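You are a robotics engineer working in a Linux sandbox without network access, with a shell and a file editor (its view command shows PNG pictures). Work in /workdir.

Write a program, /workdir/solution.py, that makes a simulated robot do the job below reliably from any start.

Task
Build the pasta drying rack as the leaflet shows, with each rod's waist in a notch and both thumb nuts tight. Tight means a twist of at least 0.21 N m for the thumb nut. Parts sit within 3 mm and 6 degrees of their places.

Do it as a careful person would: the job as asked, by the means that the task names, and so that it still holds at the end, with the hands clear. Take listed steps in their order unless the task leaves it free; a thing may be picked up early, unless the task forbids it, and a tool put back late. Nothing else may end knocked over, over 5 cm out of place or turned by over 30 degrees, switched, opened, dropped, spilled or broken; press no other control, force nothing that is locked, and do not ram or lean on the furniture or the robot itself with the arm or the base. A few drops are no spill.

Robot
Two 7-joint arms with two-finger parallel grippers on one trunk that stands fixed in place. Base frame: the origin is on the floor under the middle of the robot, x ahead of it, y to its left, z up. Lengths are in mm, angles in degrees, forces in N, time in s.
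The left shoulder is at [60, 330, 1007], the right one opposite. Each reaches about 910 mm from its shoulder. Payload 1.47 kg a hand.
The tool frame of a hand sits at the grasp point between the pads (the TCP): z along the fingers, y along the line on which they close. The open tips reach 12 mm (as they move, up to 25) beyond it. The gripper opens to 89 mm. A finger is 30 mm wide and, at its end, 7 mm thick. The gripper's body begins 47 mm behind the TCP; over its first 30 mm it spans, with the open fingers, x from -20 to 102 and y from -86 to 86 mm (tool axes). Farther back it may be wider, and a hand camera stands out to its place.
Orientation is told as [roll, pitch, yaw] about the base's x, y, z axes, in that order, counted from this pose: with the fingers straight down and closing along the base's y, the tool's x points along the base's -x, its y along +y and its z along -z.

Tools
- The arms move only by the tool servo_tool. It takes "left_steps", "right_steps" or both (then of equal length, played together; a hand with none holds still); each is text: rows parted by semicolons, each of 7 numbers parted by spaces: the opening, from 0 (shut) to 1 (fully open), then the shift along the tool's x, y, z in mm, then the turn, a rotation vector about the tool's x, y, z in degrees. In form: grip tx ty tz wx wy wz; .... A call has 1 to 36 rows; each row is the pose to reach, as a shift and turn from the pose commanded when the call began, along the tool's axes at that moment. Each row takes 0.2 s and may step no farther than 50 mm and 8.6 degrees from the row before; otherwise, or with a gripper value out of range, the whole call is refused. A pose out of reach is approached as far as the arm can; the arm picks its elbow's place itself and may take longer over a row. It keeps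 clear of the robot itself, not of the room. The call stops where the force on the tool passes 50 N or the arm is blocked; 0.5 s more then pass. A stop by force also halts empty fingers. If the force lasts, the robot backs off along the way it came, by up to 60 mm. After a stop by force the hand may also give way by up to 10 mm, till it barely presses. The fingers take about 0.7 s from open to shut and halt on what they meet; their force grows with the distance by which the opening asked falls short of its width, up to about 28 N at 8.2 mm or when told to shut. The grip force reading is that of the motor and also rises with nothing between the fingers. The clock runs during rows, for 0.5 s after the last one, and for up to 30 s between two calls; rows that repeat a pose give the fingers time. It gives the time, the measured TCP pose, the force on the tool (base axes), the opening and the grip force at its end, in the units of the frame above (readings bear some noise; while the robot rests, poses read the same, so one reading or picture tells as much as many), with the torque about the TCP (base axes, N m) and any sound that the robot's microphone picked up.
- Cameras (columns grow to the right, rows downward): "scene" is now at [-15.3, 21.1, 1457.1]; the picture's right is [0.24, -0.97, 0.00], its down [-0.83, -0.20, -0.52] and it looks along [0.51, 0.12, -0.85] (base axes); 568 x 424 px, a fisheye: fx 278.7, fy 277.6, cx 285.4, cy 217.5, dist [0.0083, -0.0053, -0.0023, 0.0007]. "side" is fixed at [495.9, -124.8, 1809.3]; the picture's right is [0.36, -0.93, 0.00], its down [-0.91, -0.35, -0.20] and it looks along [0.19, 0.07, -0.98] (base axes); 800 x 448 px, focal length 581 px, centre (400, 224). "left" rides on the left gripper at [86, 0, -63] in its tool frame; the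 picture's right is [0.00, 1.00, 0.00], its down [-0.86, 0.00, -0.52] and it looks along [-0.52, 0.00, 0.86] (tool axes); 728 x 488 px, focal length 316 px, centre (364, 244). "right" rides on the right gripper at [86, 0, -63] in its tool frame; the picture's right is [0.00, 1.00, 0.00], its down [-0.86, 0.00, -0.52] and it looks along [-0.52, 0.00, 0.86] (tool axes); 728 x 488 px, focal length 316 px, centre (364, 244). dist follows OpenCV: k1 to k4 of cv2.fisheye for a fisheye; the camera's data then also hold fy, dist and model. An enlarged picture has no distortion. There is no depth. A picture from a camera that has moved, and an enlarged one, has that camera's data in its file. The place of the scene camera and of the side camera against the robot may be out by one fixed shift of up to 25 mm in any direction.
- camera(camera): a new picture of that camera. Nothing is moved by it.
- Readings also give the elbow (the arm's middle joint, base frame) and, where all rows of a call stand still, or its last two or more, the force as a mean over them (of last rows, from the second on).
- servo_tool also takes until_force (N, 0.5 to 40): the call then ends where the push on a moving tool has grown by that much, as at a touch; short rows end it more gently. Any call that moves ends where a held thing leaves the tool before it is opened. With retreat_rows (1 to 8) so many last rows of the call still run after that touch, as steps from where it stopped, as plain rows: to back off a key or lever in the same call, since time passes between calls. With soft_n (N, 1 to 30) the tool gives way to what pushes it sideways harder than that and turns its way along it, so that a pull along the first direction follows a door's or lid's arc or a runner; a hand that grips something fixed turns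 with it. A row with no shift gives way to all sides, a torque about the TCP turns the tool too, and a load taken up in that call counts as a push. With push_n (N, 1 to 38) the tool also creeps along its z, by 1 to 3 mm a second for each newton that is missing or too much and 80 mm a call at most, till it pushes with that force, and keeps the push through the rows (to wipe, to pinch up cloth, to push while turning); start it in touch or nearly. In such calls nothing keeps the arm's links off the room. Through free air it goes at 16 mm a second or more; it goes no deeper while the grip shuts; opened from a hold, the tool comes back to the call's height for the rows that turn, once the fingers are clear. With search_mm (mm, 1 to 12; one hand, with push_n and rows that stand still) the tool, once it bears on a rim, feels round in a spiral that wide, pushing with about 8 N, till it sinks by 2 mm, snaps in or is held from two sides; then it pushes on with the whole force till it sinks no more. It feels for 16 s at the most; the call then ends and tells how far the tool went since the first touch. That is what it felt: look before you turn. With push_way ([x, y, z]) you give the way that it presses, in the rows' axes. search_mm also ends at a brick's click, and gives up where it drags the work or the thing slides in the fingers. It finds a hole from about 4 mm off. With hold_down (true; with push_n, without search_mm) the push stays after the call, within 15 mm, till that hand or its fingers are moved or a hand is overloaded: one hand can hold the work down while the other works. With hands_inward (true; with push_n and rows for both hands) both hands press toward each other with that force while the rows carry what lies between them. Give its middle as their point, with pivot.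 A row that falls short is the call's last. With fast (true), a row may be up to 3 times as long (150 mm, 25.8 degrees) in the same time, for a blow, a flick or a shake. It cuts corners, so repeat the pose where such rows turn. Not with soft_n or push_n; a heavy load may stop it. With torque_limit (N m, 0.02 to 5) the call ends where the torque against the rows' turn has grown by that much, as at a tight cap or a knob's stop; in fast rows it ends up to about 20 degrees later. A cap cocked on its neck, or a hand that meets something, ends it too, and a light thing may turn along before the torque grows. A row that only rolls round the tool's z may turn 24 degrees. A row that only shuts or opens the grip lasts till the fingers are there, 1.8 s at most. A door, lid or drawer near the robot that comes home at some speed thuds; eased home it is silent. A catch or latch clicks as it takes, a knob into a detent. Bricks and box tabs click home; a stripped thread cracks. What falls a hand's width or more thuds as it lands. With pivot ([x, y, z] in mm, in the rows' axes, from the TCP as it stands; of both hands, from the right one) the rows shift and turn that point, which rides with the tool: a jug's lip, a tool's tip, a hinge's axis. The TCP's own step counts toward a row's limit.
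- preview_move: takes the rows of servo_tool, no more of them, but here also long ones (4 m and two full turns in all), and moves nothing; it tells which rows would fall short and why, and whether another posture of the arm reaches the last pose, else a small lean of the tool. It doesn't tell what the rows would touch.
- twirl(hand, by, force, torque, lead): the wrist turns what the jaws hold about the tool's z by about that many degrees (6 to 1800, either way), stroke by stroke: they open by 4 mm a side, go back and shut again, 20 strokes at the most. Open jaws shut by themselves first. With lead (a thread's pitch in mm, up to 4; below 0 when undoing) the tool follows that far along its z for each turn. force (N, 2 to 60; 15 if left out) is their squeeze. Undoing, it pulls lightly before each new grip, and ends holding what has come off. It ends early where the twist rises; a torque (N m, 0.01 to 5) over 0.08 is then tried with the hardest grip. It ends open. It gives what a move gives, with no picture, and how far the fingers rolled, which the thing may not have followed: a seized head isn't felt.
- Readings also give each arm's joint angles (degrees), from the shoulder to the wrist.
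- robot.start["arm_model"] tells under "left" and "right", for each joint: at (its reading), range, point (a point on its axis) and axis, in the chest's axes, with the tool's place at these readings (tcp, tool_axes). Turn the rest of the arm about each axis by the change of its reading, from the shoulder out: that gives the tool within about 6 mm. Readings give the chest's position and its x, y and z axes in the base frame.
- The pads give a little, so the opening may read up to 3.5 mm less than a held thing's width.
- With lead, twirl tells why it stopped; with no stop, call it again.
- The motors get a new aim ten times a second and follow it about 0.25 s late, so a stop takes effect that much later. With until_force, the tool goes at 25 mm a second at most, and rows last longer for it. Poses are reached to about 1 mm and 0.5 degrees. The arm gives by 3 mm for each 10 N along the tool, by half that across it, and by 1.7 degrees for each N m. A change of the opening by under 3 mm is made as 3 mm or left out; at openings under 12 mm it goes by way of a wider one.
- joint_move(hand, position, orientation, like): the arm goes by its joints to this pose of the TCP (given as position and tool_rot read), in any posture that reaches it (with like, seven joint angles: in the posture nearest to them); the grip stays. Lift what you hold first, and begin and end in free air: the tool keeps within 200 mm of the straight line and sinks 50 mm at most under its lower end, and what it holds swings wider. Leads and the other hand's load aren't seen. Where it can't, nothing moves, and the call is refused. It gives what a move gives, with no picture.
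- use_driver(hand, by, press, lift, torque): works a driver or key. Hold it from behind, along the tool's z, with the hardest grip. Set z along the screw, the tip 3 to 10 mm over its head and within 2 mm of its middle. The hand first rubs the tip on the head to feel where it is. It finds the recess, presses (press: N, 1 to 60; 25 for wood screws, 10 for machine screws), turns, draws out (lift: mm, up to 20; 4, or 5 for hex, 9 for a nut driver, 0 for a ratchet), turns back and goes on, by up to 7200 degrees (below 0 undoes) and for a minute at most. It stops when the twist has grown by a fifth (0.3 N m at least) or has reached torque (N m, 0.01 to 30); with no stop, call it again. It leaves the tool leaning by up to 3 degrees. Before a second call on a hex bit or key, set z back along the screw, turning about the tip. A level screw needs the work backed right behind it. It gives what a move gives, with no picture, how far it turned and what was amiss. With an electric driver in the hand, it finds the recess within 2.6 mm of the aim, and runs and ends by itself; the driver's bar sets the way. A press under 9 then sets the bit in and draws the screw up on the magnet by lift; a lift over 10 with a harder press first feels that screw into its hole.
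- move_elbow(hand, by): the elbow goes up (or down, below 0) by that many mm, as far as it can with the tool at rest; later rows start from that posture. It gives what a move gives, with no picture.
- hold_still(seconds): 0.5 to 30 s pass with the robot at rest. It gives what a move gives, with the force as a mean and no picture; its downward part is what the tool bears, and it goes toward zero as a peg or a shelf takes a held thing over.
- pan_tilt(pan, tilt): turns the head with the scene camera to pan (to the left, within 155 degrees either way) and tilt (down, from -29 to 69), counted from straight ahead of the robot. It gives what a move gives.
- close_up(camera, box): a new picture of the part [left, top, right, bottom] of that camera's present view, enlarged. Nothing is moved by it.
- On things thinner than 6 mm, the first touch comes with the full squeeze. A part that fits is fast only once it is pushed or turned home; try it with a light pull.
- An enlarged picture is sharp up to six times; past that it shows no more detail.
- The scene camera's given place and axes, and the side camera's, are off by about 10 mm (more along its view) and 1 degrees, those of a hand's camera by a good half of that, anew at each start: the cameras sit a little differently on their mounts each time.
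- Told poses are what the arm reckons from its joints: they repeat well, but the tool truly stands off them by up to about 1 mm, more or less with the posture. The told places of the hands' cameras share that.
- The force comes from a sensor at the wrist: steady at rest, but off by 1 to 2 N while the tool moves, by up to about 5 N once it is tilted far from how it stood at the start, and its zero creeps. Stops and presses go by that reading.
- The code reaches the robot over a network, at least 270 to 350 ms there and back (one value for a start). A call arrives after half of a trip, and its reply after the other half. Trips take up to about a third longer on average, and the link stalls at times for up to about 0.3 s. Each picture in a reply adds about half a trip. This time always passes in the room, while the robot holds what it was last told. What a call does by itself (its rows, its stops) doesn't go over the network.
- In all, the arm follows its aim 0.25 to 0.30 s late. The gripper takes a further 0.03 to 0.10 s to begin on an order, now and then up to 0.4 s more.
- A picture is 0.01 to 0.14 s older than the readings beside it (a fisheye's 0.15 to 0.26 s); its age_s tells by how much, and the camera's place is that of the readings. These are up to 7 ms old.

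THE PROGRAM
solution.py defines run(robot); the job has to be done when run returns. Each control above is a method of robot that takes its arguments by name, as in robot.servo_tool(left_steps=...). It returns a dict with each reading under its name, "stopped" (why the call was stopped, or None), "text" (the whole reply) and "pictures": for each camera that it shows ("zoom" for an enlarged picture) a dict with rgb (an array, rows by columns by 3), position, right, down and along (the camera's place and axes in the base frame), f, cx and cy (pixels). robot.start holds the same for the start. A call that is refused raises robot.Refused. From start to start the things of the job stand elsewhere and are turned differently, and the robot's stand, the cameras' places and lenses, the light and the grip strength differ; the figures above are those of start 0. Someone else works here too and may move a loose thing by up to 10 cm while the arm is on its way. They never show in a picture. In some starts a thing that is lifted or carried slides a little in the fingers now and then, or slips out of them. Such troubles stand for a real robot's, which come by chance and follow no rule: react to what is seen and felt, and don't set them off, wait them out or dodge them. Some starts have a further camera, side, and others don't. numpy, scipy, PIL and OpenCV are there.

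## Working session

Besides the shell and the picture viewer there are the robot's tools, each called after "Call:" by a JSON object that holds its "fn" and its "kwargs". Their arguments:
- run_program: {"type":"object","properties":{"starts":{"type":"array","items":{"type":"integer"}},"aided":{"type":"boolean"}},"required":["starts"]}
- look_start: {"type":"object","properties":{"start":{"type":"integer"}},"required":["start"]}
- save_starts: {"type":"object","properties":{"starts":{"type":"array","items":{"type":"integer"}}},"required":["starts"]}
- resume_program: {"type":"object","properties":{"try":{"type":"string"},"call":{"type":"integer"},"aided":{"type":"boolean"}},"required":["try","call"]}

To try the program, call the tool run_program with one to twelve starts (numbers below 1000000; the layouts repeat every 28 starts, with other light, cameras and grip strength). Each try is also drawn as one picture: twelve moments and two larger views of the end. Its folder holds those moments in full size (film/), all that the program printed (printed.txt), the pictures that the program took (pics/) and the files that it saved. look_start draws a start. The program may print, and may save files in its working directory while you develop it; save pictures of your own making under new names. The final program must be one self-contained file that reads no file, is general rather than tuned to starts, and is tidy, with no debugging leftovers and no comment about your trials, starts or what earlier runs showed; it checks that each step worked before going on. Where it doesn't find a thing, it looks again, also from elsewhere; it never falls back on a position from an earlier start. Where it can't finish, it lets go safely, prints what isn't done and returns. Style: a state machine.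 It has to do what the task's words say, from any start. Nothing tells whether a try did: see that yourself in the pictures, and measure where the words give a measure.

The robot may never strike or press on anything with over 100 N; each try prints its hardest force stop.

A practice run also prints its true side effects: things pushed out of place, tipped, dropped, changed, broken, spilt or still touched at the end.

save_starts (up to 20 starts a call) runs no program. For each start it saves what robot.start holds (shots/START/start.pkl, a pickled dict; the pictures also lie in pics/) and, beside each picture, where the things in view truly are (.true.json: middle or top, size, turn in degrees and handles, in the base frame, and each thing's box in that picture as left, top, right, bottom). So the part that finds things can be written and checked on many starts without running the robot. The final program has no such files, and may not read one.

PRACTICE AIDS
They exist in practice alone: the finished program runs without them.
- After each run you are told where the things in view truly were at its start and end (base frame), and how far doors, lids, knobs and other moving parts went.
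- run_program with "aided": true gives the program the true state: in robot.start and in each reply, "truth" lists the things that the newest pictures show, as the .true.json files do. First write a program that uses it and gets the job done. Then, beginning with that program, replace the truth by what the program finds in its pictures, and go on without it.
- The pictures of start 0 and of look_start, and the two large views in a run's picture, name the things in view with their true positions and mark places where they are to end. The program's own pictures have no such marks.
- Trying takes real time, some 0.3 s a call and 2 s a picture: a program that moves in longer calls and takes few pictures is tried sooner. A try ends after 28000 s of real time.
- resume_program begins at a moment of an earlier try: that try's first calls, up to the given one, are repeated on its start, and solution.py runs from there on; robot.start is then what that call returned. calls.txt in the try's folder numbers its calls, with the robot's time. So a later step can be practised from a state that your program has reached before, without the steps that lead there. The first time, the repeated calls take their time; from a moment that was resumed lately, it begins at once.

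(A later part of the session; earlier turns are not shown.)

```bash
cd /workdir && cat src/e_arm.py
```

```text
# ================================================================ the arms

UPPER_ARM, FOREARM, FOREARM_KINK, WRIST_LENGTH, WRIST_OFFSET = 297.7, 351.1, 12.7, 246.8, 76.0
POINTING_DOWN = np.diag([1.0, -1.0, -1.0, 1.0])     # with the camera toward +x
TOLD_ZERO = np.diag([-1.0, 1.0, -1.0, 1.0])         # the pose from which the robot counts roll, pitch and yaw
SAFE_FROM = 570.0              # how far ahead a load is well over the table
TRAVEL_GAPS = (32.0, 14.0)     # the room that a path leaves: the first if it can


def aimed(position, heading=0.0, lean=0.0, toward=None):
    """A tool pose with the camera on the side of a heading, leaning out of the vertical toward a bearing."""
    toward = heading if toward is None else toward
    return shift(position) @ turn(axis(turn(Z, toward), 1), -lean) @ turn(Z, heading) @ POINTING_DOWN


def backed(pose, distance):
    return pose @ shift(np.multiply.outer(distance, -Z))


def raised(pose, height):
    return shift(np.multiply.outer(height, Z)) @ pose


def links(starts, ends, half):
    along = unit(ends - starts)
    side = unit(np.cross(along, Z + 0.01 * X))
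    poses = shift((starts + ends) / 2)
    poses[:, :3, :3] = np.stack([along, side, np.cross(along, side)], 2)
    return Boxes(poses, np.outer(length(ends - starts) / 2, X) + half)


class Posture:
    """How an arm with its elbow up stands for each of some tool poses."""

    def __init__(self, shoulder, poses):
        tool = axis(poses, 2)
        self.wrist = self.flange = place(poses) - WRIST_LENGTH * tool
        for _ in range(4):
            self.stretch = length(self.wrist - shoulder)
            out = unit(self.wrist - shoulder)
            ahead = np.minimum((UPPER_ARM ** 2 - FOREARM ** 2 + self.stretch ** 2) / (2 * self.stretch), UPPER_ARM)
            rise = np.sqrt(np.maximum(UPPER_ARM ** 2 - ahead ** 2, 0))
            self.elbow = shoulder + ahead[:, None] * out + rise[:, None] * across(Z, out)
            line = unit(self.wrist - self.elbow)
            back = np.cross(line, unit(np.cross(Z, out)))
            self.forearm = unit(line - np.tan(np.radians(FOREARM_KINK)) * back)
            side = across(self.forearm, tool)
            self.wrist = self.flange - WRIST_OFFSET * side
        self.twist = angle_between(across(tool, self.forearm), -back)
        self.bend = angle_between(tool, self.forearm)
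        self.roll = -np.degrees(np.arctan2(dot(side, axis(poses, 1)), dot(side, axis(poses, 0))))

    def strain(self, limit):
        """How near each pose is to what the arm cannot do: nothing for an easy one, infinite beyond it."""
        shares = np.array([(self.stretch - 590) / 52, (400 - self.stretch) / 130, (30 - self.bend) / 22,
                           (self.twist - 70) / 55, (np.abs(self.roll) - 90) / 65])
        return np.where(shares.max(0) > limit, np.inf, np.sum(np.maximum(shares, 0) ** 2, 0))

    def boxes(self):
        return [links(self.wrist, self.flange, 50), links(self.wrist - 340 * self.forearm, self.wrist, (0, 45, 45))]


class Link:
    """The robot, and its latest readings."""

    def __init__(self, robot):
        self.robot, self.readings = robot, robot.start

    def call(self, control, **arguments):
        try:
            reply = getattr(self.robot, control)(**arguments)
        except self.robot.Refused as refusal:
            raise Setback(f"the robot refused {control}: {refusal}") from refusal
        if "left_position" in reply:
            self.readings = reply
        return reply


class Arm:
    def __init__(self, link, world, side):
        self.link, self.world, self.side = link, world, side
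        self.sign = 1 if side == "left" else -1
        self.shoulder = np.array(link.readings["chest position"]) + (60, 330 * self.sign, 0)
        self.mirror = np.resize((-self.sign, 1), 7)     # makes both arms count their joints alike
        self.other = None
        self.mount, self.white = CAMERA_MOUNT, None
        self.opening = FULL_OPENING     # as asked of the gripper
        self.held = self.hold = None    # the thing in the fingers, and its pose in the tool frame
        self.held_width = 0.0
        self.aim = self.taken_at = self.pose()      # the pose last commanded, and the one of the last grip

    def reading(self, name):
        return self.link.readings[f"{self.side}_{name}"]

    def pose(self):
        pose = shift(self.reading("position"))
        pose[:3, :3] = Rotation.from_euler("xyz", self.reading("tool_rot"), degrees=True).as_matrix()
        return pose @ TOLD_ZERO

    def joints(self):
        return self.mirror * self.reading("joint angles")

    # ---- reach and room

    def strain(self, poses, limit=1.0):
        return Posture(self.shoulder, np.reshape(poses, (-1, 4, 4))).strain(limit).reshape(np.shape(poses)[:-2])

    def pieces(self, poses, opening):
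        """The boxes of the arm at these poses, each with a margin for how roughly it is known."""
        hand = finger_boxes(opening) + (body_boxes(opening) + CAMERA_BOX).grown(3)
        return [hand.at(poses)] + [boxes.grown(8) for boxes in Posture(self.shoulder, poses).boxes()]

    def clearance(self, poses, obstacles, opening=None, load=None):
        """The gap that the arm, with a load given as boxes in the tool frame, leaves at each pose."""
        poses = np.reshape(poses, (-1, 4, 4))
        pieces = self.pieces(poses, self.reading("gripper_width") if opening is None else opening)
        pieces += [load.at(poses)] if load else []
        return np.min([piece.gaps(obstacles).reshape(len(poses), -1).min(1) for piece in pieces], 0)

    def load(self):
        return self.held.shape.boxes.at(self.hold) if self.held else None

    def overhang(self, poses):
        """How far the load is, at each pose, from being safely over the table."""
        return np.maximum(SAFE_FROM - place(poses @ self.hold)[:, 0], 0) if self.held else np.zeros(len(poses))

    def surroundings(self):
        other = self.other.pieces(self.other.pose()[None], FULL_OPENING)
        return sum(other, self.world.obstacles(self.held))

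    # ---- paths

    def key(self, pose, roll=None):
        """A pose as position, tilt and heading, such that a straight line between two keys never overwinds
        the wrist."""
        tool = axis(pose, 2)
        tilt = unit(np.cross(-Z, tool)) * angle_between(-Z, tool)
        heading = bearing(axis(spin(-tilt) @ pose, 0))
        roll = Posture(self.shoulder, pose[None]).roll[0] if roll is None else roll
        return np.r_[place(pose), tilt[:2], wrap(heading + roll) - roll]

    @staticmethod
    def sweep(keys, step, angle):
        """The poses along straight lines between keys."""
        line = [keys[:1]]
        for start, end in zip(keys[:-1], keys[1:]):
            change = end - start
            count = max(length(change[:3]) / step, (length(change[3:5]) + abs(change[5])) / angle, 1e-9)
            line.append(np.linspace(start, end, int(np.ceil(count)) + 1)[1:])
        line = np.vstack(line)
        return shift(line[:, :3]) @ spin(line[:, 3:] * (1, 1, 0)) @ turn(Z, line[:, 5]) @ POINTING_DOWN

    def detours(self, start, goal):
        """Ways from one key to another, the shortest first: straight, over things, and round their near side."""
        ways = [[start, goal]]
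        for height, nearest, drawn_in in product((0, 860, 930, 1000, 1060, 1120), (2000, 520, 400, 330), (0, 1)):
            first, second = start.copy(), goal.copy()
            for via in (first, second):
                via[0], via[2] = min(via[0], nearest), max(via[2], height)
            ways += [[start, first, second, goal], [start, first, goal], [start, second, goal]] * (1 - drawn_in)
            if drawn_in and nearest < 2000:
                above = [np.r_[end[:2], via[2], end[3:]] for end, via in ((start, first), (goal, second))]
                ways += [[start, above[0], first, second, goal], [start, first, second, above[1], goal]]
        dice = np.random.default_rng(0)
        for _ in range(150):
            vias = np.linspace(start, goal, 4)[1:3] + dice.normal(size=(2, 6)) * (110, 110, 110, 20, 20, 20)
            ways.append([start, *(vias + (-60, 0, 70, 0, 0, 0)), goal])
        return sorted(map(np.array, ways), key=self.toil)

    def toil(self, keys):
        overhang = np.maximum(SAFE_FROM - keys[:, 0], 0).sum() if self.held else 0
        return length(np.diff(keys, axis=0)).sum() + 30 * len(keys) + 2 * overhang

    def routes(self, goal):
        """Paths from here to a pose on which the arm and its load keep clear of everything known."""
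        here, obstacles = self.pose(), self.surroundings()
        ends = self.clearance([here, goal], obstacles, load=self.load())
        for gap, keys in product(TRAVEL_GAPS, self.detours(self.key(here, self.joints()[6]), self.key(goal))):
            poses = self.sweep(keys, 20, 4)
            posture = Posture(self.shoulder, poses)
            gone = np.arange(len(poses))
            awkward = (posture.stretch > 644) | (posture.stretch < 260) | (posture.bend < 6) | (posture.twist > 135)
            needed = np.minimum(gap, np.minimum(ends[0] - 1 + gap / 8 * gone, ends[1] - 1 + gap / 8 * gone[::-1]))
            if not awkward[3:].any() and (self.clearance(poses, obstacles, load=self.load()) >= needed).all():
                yield self.sweep(keys, 40, 7)[1:]

    # ---- moving

    def move(self, control, **arguments):
        """Calls a control after which the arm aims at where it is."""
        reply = self.link.call(control, hand=self.side, **arguments)
        self.aim = self.pose()
        return reply

    def rows(self, poses):
        steps = inverse(self.aim) @ poses
        return "; ".join(" ".join(f"{value:.3f}" for value in (self.opening / FULL_OPENING, *move, *turning))
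                         for move, turning in zip(place(steps), rotation_vector(steps)))

    def play(self, poses, **options):
        """Plays poses as rows in one call. Raises a setback if the load is lost or the arm runs into something."""
        reply = self.link.call("servo_tool", **{f"{self.side}_steps": self.rows(np.array(poses))}, **options)
        # The arm comes to rest within a millimetre of its aim, or else gives way to a load, or else has a new aim.
        if self.is_at(poses[-1], 2.0, 1.2) and not reply["stopped"]:
            self.aim = between(poses[-1], self.pose(), 0.3)
        else:
            loaded = length(np.array(self.reading("force"))) > 3
            self.aim = poses[-1] if loaded and not reply["stopped"] and not options else self.pose()
        if self.held:
            self.held.pose = self.pose() @ self.hold
            if self.reading("gripper_width") < self.held_width - 4 or "held thing" in (reply["stopped"] or ""):
                lost, self.held = self.held, None
                raise Setback(f"the {lost.shape.name} slipped out of the fingers")
        if reply["stopped"] and not options:
            raise Setback(f"the {self.side} arm was stopped: {reply['stopped']}")
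        return reply

    def follow(self, poses):
        """Plays a path of any length, and lets the arm come to rest at its end."""
        poses = np.concatenate([poses, poses[-1:]])
        while len(poses):
            turned = length(rotation_vector(inverse(self.aim) @ poses[:36]))
            count = max(1, int(np.sum(np.maximum.accumulate(turned) < 100)))
            self.play(poses[:count])
            poses = poses[count:]
            if len(poses) and not self.is_at(poses[0], 48, 8.4):
                raise Setback(f"the {self.side} arm fell short of its path")

    def is_at(self, pose, distance, angle):
        return is_near(self.pose(), pose, distance, angle)

    def line(self, goal, step):
        """The poses on the straight way from here to a pose nearby."""
        change = inverse(self.aim) @ goal
        count = int(np.ceil(max(length(place(change)) / step, length(rotation_vector(change)) / 6, 1)))
        return between(self.aim, goal, np.arange(1, count + 1)[:, None] / count)

    def go(self, goal, step=25):
        self.follow(self.line(goal, step))

    def line_up(self, goal, points, way):
        """Goes to a pose, and tries again till some points of the tool are well in line for a move along a way."""
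        for slack in (0.4, 0.5, 0.6, 0.7, 0.8, 1.0, 2.0):
            self.go(goal)
            misses = carry(self.pose(), points) - carry(goal, points)
            if length(np.cross(misses, way)).max() < slack:
                return
        raise Setback(f"the {self.side} arm does not reach its aim")

    def feel(self, goal, way, force):
        """Goes along a way as far as a pose, unless the tool touches something first. Tells how far short it ended."""
        distance = dot(place(goal) - place(self.aim), way)
        self.play(self.line(shift(distance * way) @ self.aim, max(4, distance / 35)), until_force=force)
        return float(dot(place(goal) - place(self.pose()), way))

    def height_over(self, pose):
        return float(self.pose()[2, 3] - pose[2, 3])

    def press(self, poses, force, **options):
        """Bears down with a force, and keeps that up along some poses."""
        poses = [self.aim] * 5 + list(poses)
        self.play(poses, push_n=force, push_way=(-Z @ self.aim[:3, :3]).tolist(), **options)

    def search(self, force):
        """Feels round for the hole that the load has missed."""
        self.press([], force, search_mm=4)

    def withdraw(self):
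        """Backs away along the fingers, as far as is easy."""
        poses = backed(self.aim, np.array([70.0, 50.0, 38.0]))
        easy = np.isfinite(self.strain(poses)) & (self.clearance(poses, self.surroundings()) > 4)
        self.go(poses[easy][0] if easy.any() else backed(self.aim, 28), 12)

    def back_off(self):
        """Gets clear of whatever the hand or its load is near."""
        if self.clearance(self.pose(), self.surroundings(), load=self.load())[0] > 25:
            return
        if self.held:
            self.go(raised(self.aim, 45), 8)
        else:
            self.set_opening(max(self.opening, self.reading("gripper_width") + 6))
            self.withdraw()

    def let_go(self):
        """Lowers what the hand holds onto the roomiest spot, as it lay before, and opens the fingers there."""
        if not self.held:
            return
        spots = np.array(list(product((600, 660), self.sign * np.arange(100, 650, 50), [0])))
        poses = shift(spots + (TABLE_TOP + 160) * Z - place(self.taken_at)) @ self.taken_at
        room = np.minimum(self.clearance(raised(poses, -90), self.surroundings(), load=self.load()), 30)
        with suppress(Setback):
            self.travel(poses[np.argmax(room + self.world.room_at(spots) / 4 - self.strain(poses))])
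        self.feel(shift(TABLE_TOP * Z), -Z, 4)
        self.set_opening(self.held_width + 20)
        self.withdraw()

    def reaches(self, poses):
        sparse = np.concatenate([poses[:-1:len(poses) // 34 + 1], poses[-1:]])
        reply = self.link.call("preview_move", **{f"{self.side}_steps": self.rows(sparse)})
        return "every row is in reach" in reply["text"]

    def travel(self, goal):
        self.other.park()
        if not self.is_at(goal, 1.2, 0.7):
            self.raise_elbow()
            self.go_round(goal)

    def raise_elbow(self):
        """Over many moves the elbow drifts aside, while paths are planned for an elbow that is up."""
        drift = Posture(self.shoulder, self.pose()[None]).elbow[0] - self.reading("elbow")
        if length(drift) > 60:
            with suppress(Setback):
                self.move("move_elbow", by=float(abs(drift[2]) + 20))

    def go_round(self, goal, may_unwind=True):
        """Goes to a pose by a free path, by way of a fresh posture if the present one does not lead there."""
        for poses in islice(self.routes(goal), 3):
            if self.reaches(poses):
                self.follow(poses)
                if not self.is_at(goal, 8, 3):
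                    raise Setback(f"the {self.side} arm fell short of its aim")
                return
        if not may_unwind:
            raise Setback(f"the {self.side} arm finds no way")
        self.unwind()
        self.go_round(goal, False)

    def homes(self):
        """Poses to wait in, in front of the table and well to the arm's own side."""
        return [aimed((x, self.sign * y, z), self.sign * 20, 15) for x, y, z in
                ((420, 540, 1060), (400, 460, 1100), (450, 600, 1100))]

    def is_parked(self):
        return any(self.is_at(home, 30, 15) for home in self.homes())

    def is_natural(self):
        joints = self.joints()
        return abs(joints[4]) < 75 and joints[5] > 0 and abs(joints[2]) < 45

    def park(self):
        if not self.is_parked():
            self.go_round(self.homes()[0])
        if not self.is_natural():
            self.unwind()

    def unwind(self):
        """Takes the natural posture, by the joints. They swing wide, so first the arm leaves the table."""
        if place(self.pose())[0] > 480 and self.world.base:
            aside = self.pose()
            aside[:3, 3] = place(self.homes()[0])
            for goal in (self.homes()[0], aside):
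                poses = next(self.routes(goal), None)
                if poses is not None and self.reaches(poses):
                    self.follow(poses)
                    break
        for home in self.homes():
            angles = Rotation.from_matrix((home @ TOLD_ZERO)[:3, :3]).as_euler("xyz", degrees=True)
            like = self.mirror * (bearing(place(home) - self.shoulder), -10, 0, 135, 0, 25, 0)
            try:
                self.move("joint_move", position=place(home).tolist(), orientation=angles.tolist(), like=like.tolist())
            except Setback:
                continue
            if self.is_parked():
                return
        raise Setback(f"the {self.side} arm cannot take its natural posture")

    # ---- the fingers

    def set_opening(self, opening):
        self.held, self.opening = None, min(opening, FULL_OPENING)
        if abs(self.reading("gripper_width") - self.opening) > 1.5:
            self.play([self.aim] * 2)

    def close_on(self, thing, width, grasp):
        """Shuts the fingers, and checks by their opening that they hold the thing."""
        self.set_opening(0.0)
        self.held_width = self.reading("gripper_width")
        if abs(self.held_width - width) > 3.5:
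            raise Setback(f"the fingers did not close on the {thing.shape.name} as they should")
        # The pads centre and square the thing between them, and leave the rest of its pose as it was.
        off = inverse(self.pose()) @ thing.pose @ grasp
        self.hold = shift(place(off) * (1, 0, 1)) @ spin(rotation_vector(off) * Y) @ inverse(grasp)
        self.held, self.taken_at = thing, self.pose()

    def twirl(self, degrees, torque, lead):
        """Turns what is between the fingers, and ends with them open. Tells whether the torque was reached."""
        reply = self.move("twirl", by=degrees, force=15, torque=torque, lead=lead)
        self.held, self.opening = None, self.reading("gripper_width")
        return "rose to the torque" in (reply["stopped"] or "")

    def check_hold(self, view):
        """Takes from a view how the load sits in the fingers, in which it may have slid or swung."""
        pads = self.pose() @ shift((fingertip(self.held_width) - 6) * Z)
        trials, others = [], self.world.others(self.held)
        small = self.held.shape is NUT
        freedom = (2, .3, .5, .1, .3, .1) if small else (5, .4, 1, .3, 3, .3)
        for slide, swing in product((0, -4, 4) if small else (0, -10, 10), (0, -8, 8)):
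            trial = Thing(self.held.shape, nudge(pads, (slide, 0, 0, 0, swing, 0)) @ self.pose() @ self.hold)
            trial.pose = fit([view], [trial], freedom, others, 4, pads) @ trial.pose
            trials.append((agreement(view, trial, others) - 0.05 * bool(slide or swing), trial))
        best = max(trials, key=lambda trial: trial[0])[1]
        if likeness([view], best, others) < SURE * 0.7:
            raise Setback(f"the {self.held.shape.name} does not show in the fingers as it should")
        # A nut is better known from where it lay than from such a view, unless it has plainly moved.
        if not (small and is_near(best.pose, self.pose() @ self.hold, 1.5, 3)):
            self.held.pose, self.hold = best.pose, inverse(self.pose()) @ best.pose

    # ---- the camera

    def picture(self):
        self.link.call("hold_still", seconds=0.5)
        return self.link.call("camera", camera=self.side)["pictures"][self.side]

    def view(self, picture, pose, opening):
        return View(picture, pose @ self.mount, self.white, (finger_boxes(opening) + body_boxes(opening)).at(pose))

    def look(self):
        return self.view(self.picture(), self.pose(), self.reading("gripper_width"))

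    def scan(self, spots):
        """Views straight down from some spots. The first scan also tells the camera's white and its true mount."""
        shots = []
        for x, y, heading in spots:
            turned = aimed((0, 0, 0), heading, 31)
            poses = shift(np.array([(x, y, z) for z in (1100, 1160, 1220)]) - place(turned @ self.mount)) @ turned
            free = np.isfinite(self.strain(poses)) & (self.clearance(poses, self.surroundings(), FULL_OPENING) > 25)
            if free.any():
                self.travel(poses[free][0])
                self.set_opening(FULL_OPENING)
                shots.append((self.picture(), self.pose()))
        if self.white is None and shots:
            pictures = [picture for picture, _ in shots]
            self.mount, self.white = camera_mount(pictures, table_colour(pictures)), table_colour(pictures)
        return [self.view(picture, pose, FULL_OPENING) for picture, pose in shots]

    def viewpoints(self, points, distance, count, like=None, ignoring=()):
        """Tool poses from which the camera sees some points, from above and from different sides."""
        like = self.pose() if like is None else like
        middle = points.mean(0)
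        outward = bearing(middle - self.shoulder)
        turns = np.array([like] + [aimed((0, 0, 0), outward + heading, lean, outward)
                                   for heading, lean in product((0, -45, 45, -90, 90), (15, 31, 45))])
        turns[:, :3, 3] = 0
        rays = unit(np.array(list(product((0, -0.25, 0.25, -0.5, 0.5), (-0.5, -0.25, 0, 0.15), [1]))))
        ranges = distance * np.array([1, 1.3, 1.7, 2.2])
        turned, ray, far = np.array(list(product(*map(range, (len(turns), len(rays), len(ranges)))))).T
        cameras = turns[turned] @ self.mount
        sights = np.einsum("nij,nj->ni", cameras[:, :3, :3], rays[ray])
        poses = shift(middle - ranges[far, None] * sights - place(cameras)) @ turns[turned]
        costs = (0.5 * self.strain(poses) + 0.5 * far + (turned > 0) * 0.5 + angle_between(sights, -Z) / 40
                 + length(rotation_vector(inverse(like) @ turns))[turned] / 150 + self.overhang(poses) / 25)
        obstacles, hiding, chosen = self.surroundings(), self.world.others(self.held, *ignoring).grown(-1), []
        own = finger_boxes(self.reading("gripper_width")) + body_boxes(FULL_OPENING) + (self.load() or Boxes())
        for _ in range(400):
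            i = int(np.argmin(costs))
            if len(chosen) == count or not np.isfinite(costs[i]):
                break
            costs[i], camera = np.inf, poses[i] @ self.mount
            local = carry(inverse(camera), points)
            seen = (np.abs(local[:, :2]) < local[:, 2:] * (1.05, 0.68)).all(1)
            seen &= ~(own.at(poses[i]) + hiding).hide(place(camera), points)
            if seen.mean() > 0.7 and self.clearance(poses[i], obstacles, load=self.load())[0] > 20:
                chosen.append(poses[i])
                costs[angle_between(sights, sights[i]) < 24] = np.inf
        return chosen

    def look_at(self, points, distance, count, like=None, ignoring=()):
        """Views of some points. In each, what the hand holds counts as being in the way."""
        views = []
        for pose in self.viewpoints(points, distance, count, like, ignoring):
            self.travel(pose)
            views.append(self.look())
            if self.held:
                views[-1].in_the_way += self.held.boxes().grown(2)
        if not views:
            raise Setback(f"the {self.side} arm finds no place to look from")
        return views
```

```bash
cd /workdir && cat src/f_plan.py; cat suffix.py build.sh lg.sh vv.py dev.py
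```

```text
# ================================================================ planning

HOVER, NEAR = 75.0, 30.0    # how far back along the tool a hand looks at a part before it takes it
LIFT = 30.0
ARM_GIVE = 4.0              # how far the base lags behind the hand that draws it


def bar_grasp(width, lean, along, over):
    """The tool's pose on a long part, with the lowest corner of its fingertips so far beyond the part's axis."""
    rise = FINGER_HALF * abs(np.sin(np.radians(lean))) - over
    return aimed((along, 0, rise), 0, lean) @ shift(-fingertip(width) * Z)


def nut_grasp(lean, aside, depth, skew=0):
    """The tool's pose on a nut whose middle lies so far aside on the pads and so deep between them."""
    return aimed((0, 0, 0), 0, lean) @ turn(X, skew) @ shift((-aside, 0, depth - fingertip(27)))


class Handling:
    """How a kind of part is gripped and put in.

    Each grasp comes with a cost. The fitting ones keep the part's joint in the camera's view; the rough ones
    only serve to lay it down anew. The part is lowered into its seat from entry above it until it bears so hard.
    Its joints lie so far along it.
    """

    def __init__(self, width, opening, release, entry, force, joints, fitting, rough):
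        self.width, self.opening, self.release, self.entry, self.force = width, opening, release, entry, force
        self.joints = np.outer(joints, X)
        self.grasps, self.costs = map(np.array, zip(*fitting, *rough))
        self.fitting = np.arange(len(self.grasps)) < len(fitting)


def rough_grasps(width, over, alongs, ends=(0,)):
    return [(turn(Z, end) @ bar_grasp(width, lean, along, over), 0.3 + abs(lean) / 150 + abs(along) / 150)
            for end, lean, along in product(ends, (-25, 0, 20, 35, 50), alongs)]


def rough_nut_grasps():
    pads = ((0, 4), (0, 7), (-7, 4), (7, 4), (-12, 3), (12, 3), (-10, 7), (10, 7))
    square = [(nut_grasp(lean, aside, depth), 0.3 + abs(aside) / 40 + (7 - depth) / 30)
              for lean, (aside, depth) in product(range(-165, 181, 15), pads)]
    skewed = [(nut_grasp(up + lean, aside, depth, skew), 1.0 + abs(skew) / 30 + abs(aside) / 40)
              for (up, depth), lean, aside, skew in product(((0, 1), (180, -2)), (-20, 0, 20), (-7, 0, 7),
                                                            (-20, -12, 12, 20))]
    return square + skewed


HANDLING = {
    POST: Handling(22, 38, 44, 34, 6, [-POST.half[0]],
                   [(bar_grasp(22, lean, along + 0.7 * lean, over), abs(lean) / 40 + along / 100 + (11 - over) / 20)
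                    for lean, along, over in product((-20, -10, 0, 10), (24, 40), (11, 8))],
                   rough_grasps(22, 7, (-50, 0, 50), (0, 180))),
    BEAM: Handling(30, 44, 46, 50, 5, [-STUD_OFFSET, STUD_OFFSET],
                   [(bar_grasp(30, lean, along - lean, over), abs(lean - 10) / 50 + (7 - over) / 20 + 1 - along / 36)
                    for lean, along, over in product((0, 10, 20, 30), (36, 18, 0), (7, 4))],
                   rough_grasps(30, 5, (-60, 0, 60))),
    ROD: Handling(11.5, 23, 18.5, 22, 2.5, [0],
                  [(bar_grasp(11.5, lean, along, over), abs(lean - 20) / 50 + abs(along + 45) / 60 + (8 - over) / 15)
                   for lean, along, over in product((10, 20, 30), (-55, -45, -36), (8, 6, 4))],
                  rough_grasps(11.5, 4, (-95, -45, 45, 95))),
    RAIL: Handling(26, 40, 42, 30, 5, [-STUD_OFFSET, STUD_OFFSET],
                   [(bar_grasp(26, lean, along - lean, 3), abs(lean - 10) / 50 + 1 - along / 36)
                    for lean, along in product((0, 10, 20, 30), (36, 18, 0))],
                   rough_grasps(26, 3, (-60, 0, 60))),
    NUT: Handling(27, 39, 39, 12, 3, [0], [(nut_grasp(0, 0, 5.8), 0)], rough_nut_grasps()),
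}


def lies_ready(thing):
    """A nut goes onto its stud only from lying flat, collar down."""
    return thing.shape is not NUT or thing.pose[2, 2] > 0.995


def ways_to_lie(thing):
    """For each way that a part may be laid on a spot: its pose there, and the poses from which it settles into it.

    A nut that is upside down is turned over by way of its rim.
    """
    shape, upright = thing.shape, thing.pose[2, 2]
    if shape is not NUT:
        ways = turn(Z, np.arange(0, 360 if shape is POST else 180, 30)) @ shift(shape.half[2] * Z)
        return [(way, [way]) for way in ways]
    yaws, flat, upside_down = turn(Z, np.arange(0, 360, 45)), shift(10 * Z), shift(6 * Z) @ turn(Y, 180)
    on_rim, nearly_on_rim = shift(14 * Z) @ turn(Y, 90), shift(14.8 * Z) @ turn(Y, 100)
    ways = [(flat, [flat, *(yaws @ shift(12.5 * Z) @ turn(Y, 25))] if upright < 0.95 else [flat])]
    ways += [(yaw @ on_rim, [yaw @ on_rim, yaw @ nearly_on_rim]) for yaw in yaws if upright < 0.5]
    return ways + [(upside_down, [upside_down])] * int(upright < -0.5)


class Move:
    """A part for an arm to take by a grasp, and to bring to a slot or else to lay down at a pose."""

    def __init__(self, arm, thing, grasp, slot=None, pose=None):
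        self.arm, self.thing, self.grasp, self.slot, self.pose = arm, thing, grasp, slot, pose
        self.handling = HANDLING[thing.shape]


class Planner:
    def __init__(self, world, arms):
        self.world, self.arms = world, arms
        self.failed = []    # the moves that went wrong since the rack last grew

    def start_of(self, slot):
        """Where a slot's part is when the hand has put it in."""
        return raised(self.world.seat(slot), NUT_RUN if slot.shape is NUT else 0.0)

    # ---- grasps

    def holds_at(self, arm, thing, pose, grasps, seating=False, slack=0.0):
        """For each grasp, the cost and the tool pose of the best way to hold a part that is at a pose."""
        handling, obstacles = HANDLING[thing.shape], self.world.obstacles(thing)
        opening, lift = (handling.release, handling.entry) if seating else (handling.opening, LIFT)
        tools = pose @ thing.shape.symmetries @ grasps[:, None]
        costs = np.where(tools[..., 2, 2] < (0.3 if seating else -0.3), 0.0, np.inf)
        for back, up, gap in ((0, 0, 0.5), (NEAR if seating else HOVER, 0, 4), (NEAR / 2, 0, 0.5), (0, lift, 0.5)):
            probes, live = raised(backed(tools, back), up), np.isfinite(costs)
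            costs[live] += arm.strain(probes[live], 1 + slack / 25) / 3
            live = np.isfinite(costs)
            if live.any():
                room = arm.clearance(probes[live], obstacles, opening) - gap
                costs[live] += np.where(room < -slack, np.inf, 0.2 * ramp(room, 3, 0))
        if thing.shape is ROD:
            costs += np.abs(tools[..., 2, 1])
        if arm.held is thing:
            costs += angle_between(axis(tools, 0), axis(arm.pose(), 0)) / 500
        best = np.arange(len(grasps)), costs.argmin(1)
        return costs[best], tools[best]

    def tool_at(self, move, pose=None):
        """The tool's pose for a move: to take its part at a pose, or else to bring it to its end as it is held."""
        grasp, seating = move.grasp, False
        if pose is None:
            grasp, seating = inverse(move.arm.hold), move.slot is not None
            pose = self.start_of(move.slot) if seating else move.pose
        costs, tools = self.holds_at(move.arm, move.thing, pose, grasp[None], seating, slack=2.0)
        if not np.isfinite(costs[0]):
            raise Setback(f"the hand has no room or reach for the {move.thing.shape.name}")
        return tools[0]

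    def access(self, thing, pose, wanted, seating=False):
        """The costs of holding a part at a pose, by arm and grasp, for the wanted ones of them."""
        costs, grasps = np.full(wanted.shape, np.inf), HANDLING[thing.shape].grasps
        for row, arm, chosen in zip(costs, self.arms, wanted):
            if chosen.any():
                row[chosen] = self.holds_at(arm, thing, pose, grasps[chosen], seating)[0]
        return costs

    def pickup(self, thing, wanted):
        """The costs of taking a part from where it lies. An arm that is already at work comes cheaper."""
        above = thing.shape.boxes.grown(-2).at(raised(thing.pose, np.array([8.0, 20.0])))
        buried = above.gap(boxes_of(other for other in self.world.loose if other is not thing)) < 0
        waiting = np.array([[0.3 * arm.is_parked()] for arm in self.arms])
        return self.access(thing, thing.pose, wanted & (not buried)) + waiting

    # ---- places to lay a part down

    def spots(self, thing):
        """Free, level places for a part, well apart: each as the ways in which the part can lie there."""
        world = self.world
        points = np.array(list(product(np.arange(560, 800, 20.0), np.arange(-700, 450, 20.0), [0])))
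        points = points[world.room_at(points) > 30]
        points[:, 2] = world.ground(points)
        crowd = boxes_of(other for other in world.loose if other is not thing) + world.rack_zone()
        room = Boxes(shift(points), np.ones_like(points)).gaps(crowd.grown(25))
        worth = room + np.minimum(world.room_at(points), 70) / 2 - np.abs(points[:, 0] - 640) / 8
        points = list(points[np.argsort(-worth)][np.sort(-worth) < 0])
        taken, spots = [], []
        for point in points:
            if len(taken) < 12 and all(length(point - other) > 85 for other in taken):
                ways = [(shift(point) @ rest, shift(point) @ np.array(releases))
                        for rest, releases in ways_to_lie(thing) if self.can_lie(thing.shape, shift(point) @ rest, crowd)]
                taken += [point] * bool(ways)
                spots += ways
        for rail, x in product(world.built(RAIL), (-72, 72)):       # where one hand can leave a nut for the other
            rest = shift(carry(rail.pose, x * X) + (RAIL.half[2] + 10) * Z)
            spots.append((rest, rest[None]))
        return spots

    def can_lie(self, shape, pose, crowd):
        world, boxes = self.world, shape.boxes.at(pose)
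        outline = carry(pose, np.array(list(product(np.linspace(-1, 1, 41), (-1, 0, 1), (-1, 1)))) * (shape.half + 6))
        ground = world.ground(outline)
        level = np.ptp(ground) < 1 and abs(ground[0] - boxes.corners()[..., 2].min()) < 1
        return level and world.room_at(outline).min() > 8 and boxes.gap(crowd) > 20

    # ---- moves

    def choose(self, thing, costs, slot=None, poses=None):
        """The cheapest move by arm and grasp, of which those that have just failed come dearer."""
        for move in self.failed:
            if move.thing.shape is thing.shape:
                same = np.abs(move.handling.grasps - move.grasp).sum((1, 2)) < 1e-6
                costs = costs + 0.4 * np.outer([arm is move.arm for arm in self.arms], same)
        arm, grasp = np.unravel_index(np.argmin(costs), costs.shape)
        if not np.isfinite(costs[arm, grasp]):
            return None
        pose = None if slot else poses[arm, grasp]
        return Move(self.arms[arm], thing, HANDLING[thing.shape].grasps[grasp], slot, pose)

    def by_way_of(self, thing, spots, wanted):
        """The least costs, by arm and grasp, of laying a part down on a spot and going on from there."""
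        best, poses = np.full(wanted.shape, np.inf), np.zeros(wanted.shape + (4, 4))
        handling = HANDLING[thing.shape]
        for onward, releases in spots:
            suitable = (handling.grasps[:, 2, 2] < -0.95) | (releases[0, 2, 3] < TABLE_TOP + 100)
            for index, release in enumerate(releases):
                costs = self.access(thing, release, wanted & suitable) + handling.costs + onward
                costs += 0.5 * bool(index) + length(place(release) - place(thing.pose)) / 600
                poses[costs < best] = release
                best = np.minimum(best, costs)
        return best, poses

    def restage(self, thing, to_go):
        """The first of up to four moves that lay a part down anew, till it can be held by a grasp in to_go."""
        everything = np.ones(to_go.shape, bool)
        here, spots = self.pickup(thing, everything), self.spots(thing)
        least, move = np.inf, None
        for further in range(4 if np.isfinite(here).any() else 0):
            onward = [(self.access(thing, rest, np.isfinite(to_go)) + to_go).min() for rest, _ in spots]
            useful = [(onward[i] + 1, spots[i][1]) for i in np.argsort(onward)[:24] if np.isfinite(onward[i])]
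            costs, poses = self.by_way_of(thing, useful, np.isfinite(here))
            if (here + costs).min() < least:
                least, move = (here + costs).min(), self.choose(thing, here + costs, poses=poses)
            if least < 4.5 + 1.5 * further:
                break
            to_go = self.by_way_of(thing, useful, everything)[0]
        return move

    def fitting_costs(self, thing, slot=None):
        handling = HANDLING[thing.shape]
        wanted = np.tile(handling.fitting, (len(self.arms), 1))
        if slot is None:
            return np.where(wanted, handling.costs, np.inf)
        return self.access(thing, self.start_of(slot), wanted, seating=True) + handling.costs

    def direct(self, thing, slot):
        to_go = self.fitting_costs(thing, slot)
        return self.choose(thing, self.pickup(thing, np.isfinite(to_go)) + to_go, slot)

    def fill(self, slots):
        """The next move toward filling the first of these slots, with the part farthest to the right if it can."""
        things = sorted((t for t in self.world.loose if t.shape is slots[0].shape), key=lambda t: t.pose[1, 3])
        things.sort(key=lies_ready, reverse=True)
        moves = chain((self.direct(thing, slots[0]) for thing in things if lies_ready(thing)),
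                      (self.restage(thing, self.fitting_costs(thing, slots[0])) for thing in things))
        return next(filter(None, moves), None)

    def regrip(self, slot):
        """The move that takes hold again of a nut that is already on its stud."""
        move = self.choose(slot.thing, self.fitting_costs(slot.thing, slot), slot)
        if not move:
            raise Setback(f"no hand reaches the {slot}")
        return move

    def clear(self, zone):
        """The next move that takes a loose part out of a zone."""
        things = [thing for thing in self.world.loose if thing.boxes().gap(zone) < 0]
        return next(filter(None, (self.restage(thing, self.fitting_costs(thing)) for thing in things)), None)

    def lay_down(self, arm):
        """A move that lays down what an arm holds, as it holds it."""
        thing, grasp = arm.held, inverse(arm.hold)
        poses = [releases[0] for _, releases in self.spots(thing)]
        costs = [self.holds_at(arm, thing, pose, grasp[None])[0][0] + length(place(pose) - place(thing.pose)) / 400
                 for pose in poses]
        if not np.isfinite(costs).any():
            return None
        return Move(arm, thing, grasp, pose=poses[int(np.argmin(costs))])

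    # ---- drawing the base within reach

    def base_track(self):
        """The poses by which the base slides to its berth, keeping as clear of the boards as it can."""
        base, boards = self.world.base, boxes_of(self.world.boards)
        yaw, shares = bearing(axis(base.pose, 0)), np.linspace(0, 1, 21)
        best, track = -np.inf, None
        for aside, turned, early in product(range(-50, 51, 5), range(-12, 13, 3), (shares, np.sqrt(shares))):
            way = np.outer(shares, (BERTH - ARM_GIVE - base.pose[0, 3]) * X) + np.outer(early, aside * Y)
            poses = shift(place(base.pose) + way) @ turn(Z, yaw + early * turned)
            gaps = BASE.boxes.at(poses).gaps(boards)
            worth = (np.minimum(gaps, 8).mean() + min(gaps.min(), 8)
                     - abs(aside) / 12 - abs(turned) / 5 - abs(yaw + turned - 90) / 4)
            if worth > best:
                best, track = worth, poses
        return track

    def drag(self):
        """The arm, and its poses along the track, with its open fingertips on the front part of the base's top."""
        spots = self.base_track() @ frame(-Y, Z, (0, BASE.half[1] - 28, BASE.half[2]))
        obstacles, best, choice = self.world.obstacles(self.world.base), np.inf, None
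        for arm, lean, aside in product(self.arms, range(10, 46, 5), (0, 20, 40)):
            tools = (spots @ shift(arm.sign * aside * Y) @ turn(Y, -lean) @ POINTING_DOWN
                     @ shift(FINGER_HALF * X - fingertip(FULL_OPENING) * Z))
            cost = arm.strain(np.r_[tools, raised(tools[:1], HOVER)]).max() + lean / 60 + aside / 80
            if cost < best and arm.clearance(tools[::4], obstacles, FULL_OPENING).min() > 3:
                best, choice = cost, (arm, tools)
        if not choice:
            raise Setback("no hand reaches the base")
        return choice


# ======== DEV ONLY
import pickle, time, os, traceback
_LOG = open('log.txt', 'w'); _J = [None]; _N = [0]; _T = {}
def log(*a):
    print(*a, file=_LOG, flush=True)
def _pp(T): return '%s x%s z%s' % (place(T).round(1), axis(T, 0).round(3), axis(T, 2).round(3))
np.set_printoptions(suppress=True, linewidth=200)
_call = Link.call
def _logged(self, control, **k):
    t0 = time.time(); r = _call(self, control, **k); _N[0] += 1
    side = k.get('hand') or k.get('camera') or ('left' if 'left_steps' in k else 'right')
    if control == 'preview_move':
        if 'every row' not in r['text']: log('  #%d preview' % _N[0], r['text'][:300].replace('\n', ' '))
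    elif control not in ('camera', 'hold_still'):
        rows = k.get(side + '_steps', '').count(';') + 1
        extra = [l for l in r['text'].split('\n') if not l.startswith(('left_', 'right_', 'chest', 'head', 'time'))] if control == 'twirl' or 'search_mm' in k else ''
        log('  #%d %s %s n%d' % (_N[0], control[:5], side[0], rows), {a: b for a, b in k.items() if a in ('until_force', 'push_n')} or '', r[side + '_position'], r[side + '_tool_rot'], 'F', r[side + '_force'], 'w', r[side + '_gripper_width'], 'j', np.round(r[side + '_joint angles']).astype(int), 't%.0f' % r['time_s'], (r['stopped'] or '')[:130], r.get('sound') or '', extra)
    if r.get('truth'):
        T = r['truth']; _T['t'] = T if isinstance(T, list) else T['things']
    return r
Link.call = _logged
_SHAPES = {s.name: s for s in (BASE, POST, BEAM, RAIL, ROD, NUT, FRAME_BOARD, ROD_BOARD, STUD_END)}
def _th(t): return t and (t.shape.name, t.pose.copy())
def _state(job):
    w = job.world
    return dict(base=_th(w.base), boards=[_th(t) for t in w.boards], loose=[_th(t) for t in w.loose], slots=[(_th(s.thing), s.tight) for s in w.slots],
                arms=[dict(mount=a.mount, white=a.white, opening=a.opening, held=w.loose.index(a.held) if a.held in w.loose else None, hold=a.hold, held_width=a.held_width) for a in job.arms],
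                readings={k: v for k, v in job.arms[0].link.readings.items() if k not in ('pictures', 'truth')}, call=_N[0], done=job.most_done)
_picture = Arm.picture
def _saved(self):
    p = _picture(self); n = _N[0]
    pickle.dump(dict(pic=dict(p, rgb=cv2.imencode('.jpg', p['rgb'][..., ::-1], [1, 97])[1]), side=self.side, state=_state(_J[0]), truth=_T.get('t')), open('v%04d.pkl' % n, 'wb'))
    log('  #%d picture %s' % (n, self.side)); return p
Arm.picture = _saved
def _wrap(cls, name, after):
    f = getattr(cls, name)
    def g(self, *a, **k):
        before = after(self, a, None, None); r = None
        try:
            r = f(self, *a, **k); return r
        finally:
            after(self, a, r, (before,))
    setattr(cls, name, g)
def _d(a, b):
    m = inverse(a) @ b; return '%s %s' % (place(m).round(1), rotation_vector(m).round(1))
def _hold(self, a, r, b):
    if b is None: return self.hold.copy()
    log('    hold change', _d(b[0], self.hold), 'like %.2f' % likeness([a[0]], self.held, self.world.others(self.held)), _AG[0], max(_AG[1:])); _AG.clear()
_wrap(Arm, 'check_hold', _hold)
def _rack(self, a, r, b):
    if b is None: return [t.pose.copy() for t in self.rack()]
    log('    rack', [(t.shape.name, (place(t.pose) - place(p)).round(1).tolist()) for t, p in zip(self.rack()[:4], b[0])], 'like', [round(likeness(a[0], t, self.others(t)), 2) for t in a[1]], 'base', place(self.base.pose).round(1), bearing(axis(self.base.pose, 0)).round(2),
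        'tips', [carry(t.pose, STUD_TIP * X).round(1) for t in self.built(POST)])
_wrap(World, 'place_rack', _rack)
def _sits(self, a, r, b):
    if b: seat = self.seat(a[0]) if len(a) < 3 else a[2]; log('    sits', a[0], r, (place(a[1]) - place(seat)).round(1), angle_between(axis(a[1], 2 if a[0].shape is NUT else 0), axis(seat, 2 if a[0].shape is NUT else 0)).round(1))
_wrap(World, 'sits', _sits)
def _holds(self, a, r, b):
    if b: log('    holds', a[0], r, 'like %.2f' % likeness(a[1], a[0].thing, self.others(a[0].thing)))
_wrap(World, 'holds', _holds)
def _read(self, a, r, b):
    if b:
        for t in [self.base] * bool(self.base) + self.boards + self.loose: log('    ', t.shape.name, _pp(t.pose), 'like %.2f' % likeness(a[0], t, self.others(t)))
_wrap(World, 'read', _read)
_locate = locate
def locate(views, thing, others, reach=10.0):
    p = thing.pose; r = _locate(views, thing, others, reach)
    if _J[0] and _J[0].move and thing is _J[0].move.thing: log('    locate', thing.shape.name, (place(thing.pose) - place(p)).round(1), _pp(thing.pose), 'like %.2f' % r)
    return r
_relocate = relocate
def relocate(views, thing, others):
    p = thing.pose; r = _relocate(views, thing, others)
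    log('    relocate', thing.shape.name, (place(thing.pose) - place(p)).round(1), _pp(thing.pose), 'like %.2f' % r)
    return r
_agreement = agreement; _AG = []
def agreement(*a):
    r = _agreement(*a); _AG.append(round(float(r), 2)); return r
def _restore(job, st, big):
    w = job.world; mk = lambda t: t and Thing(_SHAPES[t[0]], t[1])
    w.base, w.boards, w.loose = mk(st['base']), [mk(t) for t in st['boards']], [mk(t) for t in st['loose']]
    for s, (t, tight) in zip(w.slots, st['slots']): s.thing, s.tight = mk(t), tight
    for a, d in zip(job.arms, st['arms']):
        a.mount, a.white, a.opening, a.hold, a.held_width = d['mount'], d['white'], d['opening'], d['hold'], d['held_width']
        a.held = None if d['held'] is None else w.loose[d['held']]
    job.arms[0].link.readings = st['readings']; _N[0] = st['call']; job.most_done = st['done']
    if big: w.outline, w.room = big
    for a in job.arms: a.aim = a.taken_at = a.pose()
def run(robot):
    job = _J[0] = Job.__new__(Job); first = None
    resume = RESUME and pickle.load(open(RESUME, 'rb'))
    if resume: robot.start.update({k: v for k, v in resume['state']['readings'].items() if k not in robot.start})
    job.__init__(robot)
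    if resume: _restore(job, resume['state'], pickle.load(open(os.path.dirname(RESUME) + '/room.pkl', 'rb'))); first = resume.get('name', 'choose')
    t0 = time.time()
    for name in ('start', 'survey', 'choose', 'draw_base', 'pick', 'insert', 'release', 'regrip', 'tighten', 'set_down', 'inspect', 'recover', 'finish'):
        def make(name, f):
            def g():
                m = job.move
                log('== %s call %d real %.0f' % (name, _N[0], time.time() - t0), '%s %s -> %s g%s' % (m.arm.side, m.thing.shape.name, m.slot or _pp(m.pose), np.argmin(np.abs(m.handling.grasps - m.grasp).sum((1, 2)))) if name == 'pick' else '')
                if name in ('choose', 'survey', 'recover', 'inspect'):
                    pickle.dump(dict(name=name, state=_state(job)), open('s%04d.pkl' % _N[0], 'wb'))
                    pickle.dump((job.world.outline, job.world.room), open('room.pkl', 'wb'))
                if STOP and STOP(job, name): return None
                try: return f()
                except Setback as e: log('!! SETBACK', e); raise
            g.__name__ = name; return g
        setattr(job, name, make(name, getattr(job, name)))
    if first: job.start = getattr(job, first)
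    try: job.run()
    except Exception:
        log(traceback.format_exc()); print(traceback.format_exc()[-900:])
    print('calls', _N[0], 'real %.0f' % (time.time() - t0))
#!/bin/bash
# build.sh [final] | [EXP=file.py] build.sh dev [RESUME_PKL] [STOP_LAMBDA]
cd /workdir
cat src/[a-h]_*.py > solution.py
if [ "$1" = dev ]; then
  cat suffix.py >> solution.py
  if [ -n "$2" ]; then echo "RESUME = '/workdir/$2'" >> solution.py; else echo "RESUME = None" >> solution.py; fi
  echo "STOP = ${3:-None}" >> solution.py
  if [ -n "$EXP" ]; then cat $EXP >> solution.py; fi
fi
python3 -c "import ast;ast.parse(open('solution.py').read())" && wc -l solution.py
#!/bin/bash
# lg.sh RUN [from_call to_call] : compact log
f=$(ls -d runs/$1*|head -1)/log.txt
if [ -z "$2" ]; then grep -E "^==|^!!|sits|holds|Error|Traceback" $f | cut -c1-${W:-130}; else
awk -v a=$2 -v b=$3 '{ if (match($0,/#[0-9]+/)) n=substr($0,RSTART+1,RLENGTH-1)+0; else if (match($0,/call [0-9]+/)) n=substr($0,RSTART+5,RLENGTH-5)+0; if (n>=a && n<=b) print }' $f | sed -E "s/ j \[[^]]*\]//; s/\{'until_force': ([0-9.]+)\}/uf\1/; s/ +/ /g; s/, /,/g" | cut -c1-${W:-190}; fi
# python3 vv.py run n1 n2 ... : overlay of the believed world on saved views
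from dev import *
_S = {s.name: s for s in (BASE, POST, BEAM, RAIL, ROD, NUT, FRAME_BOARD, ROD_BOARD)}
def load(run,n):
    d=pickle.load(open(glob.glob(f'/workdir/runs/{run}*')[0]+'/v%04d.pkl'%n,'rb'))
    st=d['state'];W=World();mk=lambda t:t and Thing(_S[t[0]],t[1])
    W.base,W.boards,W.loose=mk(st['base']),[mk(t) for t in st['boards']],[mk(t) for t in st['loose']]
    for s,(t,tight) in zip(W.slots,st['slots']): s.thing,s.tight=mk(t),tight
    L=FakeLink();L.readings=st['readings'];A=[Arm(L,W,s) for s in('right','left')];A[0].other,A[1].other=A[1],A[0]
    for a,e in zip(A,st['arms']):
        a.mount,a.white,a.opening,a.hold,a.held_width=e['mount'],e['white'],e['opening'],e['hold'],e['held_width']
        a.held=None if e['held'] is None else W.loose[e['held']]
    a=A[d['side']=='left'];pic=dict(d['pic'],rgb=cv2.imdecode(d['pic']['rgb'],1)[...,::-1].copy())
    if a.white is None: a.white=table_colour([pic])
    v=a.view(pic,a.pose(),a.reading('gripper_width'))
    return v,W,a,d
if __name__=='__main__':
    ims=[]
    for n in map(int,sys.argv[2:]):
        v,W,a,d=load(sys.argv[1],n)
        im=overlay(v,W.things());cv2.putText(im,str(n),(5,20),0,.6,(255,255,0),2);ims.append(im)
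    cv2.imwrite('/workdir/v/o.png',grid(ims,min(2,len(ims))))
import pickle,sys,glob,time,json
for f in sorted(glob.glob('/workdir/src/[a-h]_*.py')): exec(compile(open(f).read(),f,'exec'))
def told_pose(read,h):
    T=shift(read[h+'_position']);T[:3,:3]=Rotation.from_euler('xyz',read[h+'_tool_rot'],degrees=True).as_matrix();return T@np.diag([-1.,1.,-1.,1.])
SH={'pasta rack base':BASE,'square post':POST,'notched beam':BEAM,'clamp rail':RAIL,'drying rod':ROD,'thumb nut':NUT,'rack rod board':ROD_BOARD,'rack frame board':FRAME_BOARD}
def truth_pose(t):
    yaw=t['yaw']+(90 if t['name'] in('square post','drying rod','rack rod board','rack frame board') else 0)
    T=shift(t['centre'])@turn(Z,yaw)
    if 'board' in t['name']:T[2,3]=746
    if t['name']=='thumb nut':T[2,3]+=2
    return T@shift((-20,0,0)) if t['name']=='square post' else T
def overlay(v,things,others=None,k=1):
    im=cv2.resize(np.clip(v.image,0,255).astype(np.uint8)[...,::-1],None,fx=k,fy=k,interpolation=cv2.INTER_CUBIC)
    for t in things:
        o=boxes_of(x for x in (things if others is None else others) if x is not t)
        e=EdgeEvidence(v,t.shape,t.pose,o,0)
        if e.count:
            for p,g in zip(e.pixels,e.pull(np.zeros(e.count),.9)[1]): cv2.circle(im,tuple(((p+.5)*k).astype(int)),max(1,k//2),(0,255,0) if g>.5 else (0,0,255),-1)
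    return im
def grid(ims,cols):
    ims=list(ims);ims+=[np.zeros_like(ims[0])]*(-len(ims)%cols)
    return np.vstack([np.hstack(ims[i:i+cols]) for i in range(0,len(ims),cols)])
def pp(T): return '%s x%s z%s'%(place(T).round(1),axis(T,0).round(3),axis(T,2).round(3))
np.set_printoptions(suppress=True,linewidth=200)
def truth_world(n):
    T={}
    for f in glob.glob(f'/workdir/shots/{n}/pics/*.true.json'):
        for t in json.load(open(f))['things']:T[t['name'],tuple(t['centre'])]=t
    W=World()
    for t in T.values():
        s=SH.get(t['name'])
        if s is BASE:
            P=truth_pose(t);W.base=Thing(BASE,P@turn(Z,0 if P[1,0]>0 else 180))
        elif s in (POST,BEAM,RAIL,ROD): W.loose.append(Thing(s,truth_pose(t)))
        elif s is NUT:
            P=shift(t['centre'])@turn(Z,-90)@turn(Y,t['tilt'])@shift((0,0,2));W.loose.append(Thing(s,tidied(NUT,P)))
    b=[t for t in W.loose if t.shape is BEAM][0].pose;rods=[t.pose for t in W.loose if t.shape is ROD]
    f=b@shift((0,-104,0));f[2,3]=746;r=rods[0].copy();r[:3,3]=np.mean([place(x) for x in rods],0);r[2,3]=746
    W.boards=[Thing(FRAME_BOARD,f),Thing(ROD_BOARD,r)]
    P=Chart.POINTS;W.room=np.maximum(np.minimum(np.minimum(P[...,0]-528,900-P[...,0]),np.minimum(P[...,1]-f[1,3]+330,r[1,3]+190-P[...,1])),0).astype(np.float32)
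    return W
class FakeLink:
    def __init__(s):
        s.readings={'chest position':[0,0,1007],**{h+k:[0,0,0] for h in('left','right') for k in('_position','_tool_rot')}}
    def put(s,arm,T,j7=None):
        s.readings[arm.side+'_position']=place(T).copy();s.readings[arm.side+'_tool_rot']=Rotation.from_matrix((T@TOLD_ZERO)[:3,:3]).as_euler('xyz',degrees=True)
        s.readings[arm.side+'_joint angles']=arm.mirror*np.r_[0,0,0,0,0,30,Posture(arm.shoulder,T[None]).roll[0]];s.readings.setdefault(arm.side+'_gripper_width',40.)
def fake_arms(W):
    L=FakeLink();A=[Arm(L,W,s) for s in('right','left')];A[0].other,A[1].other=A[1],A[0]
    for a in A:L.put(a,a.homes()[0])
    return L,A
```

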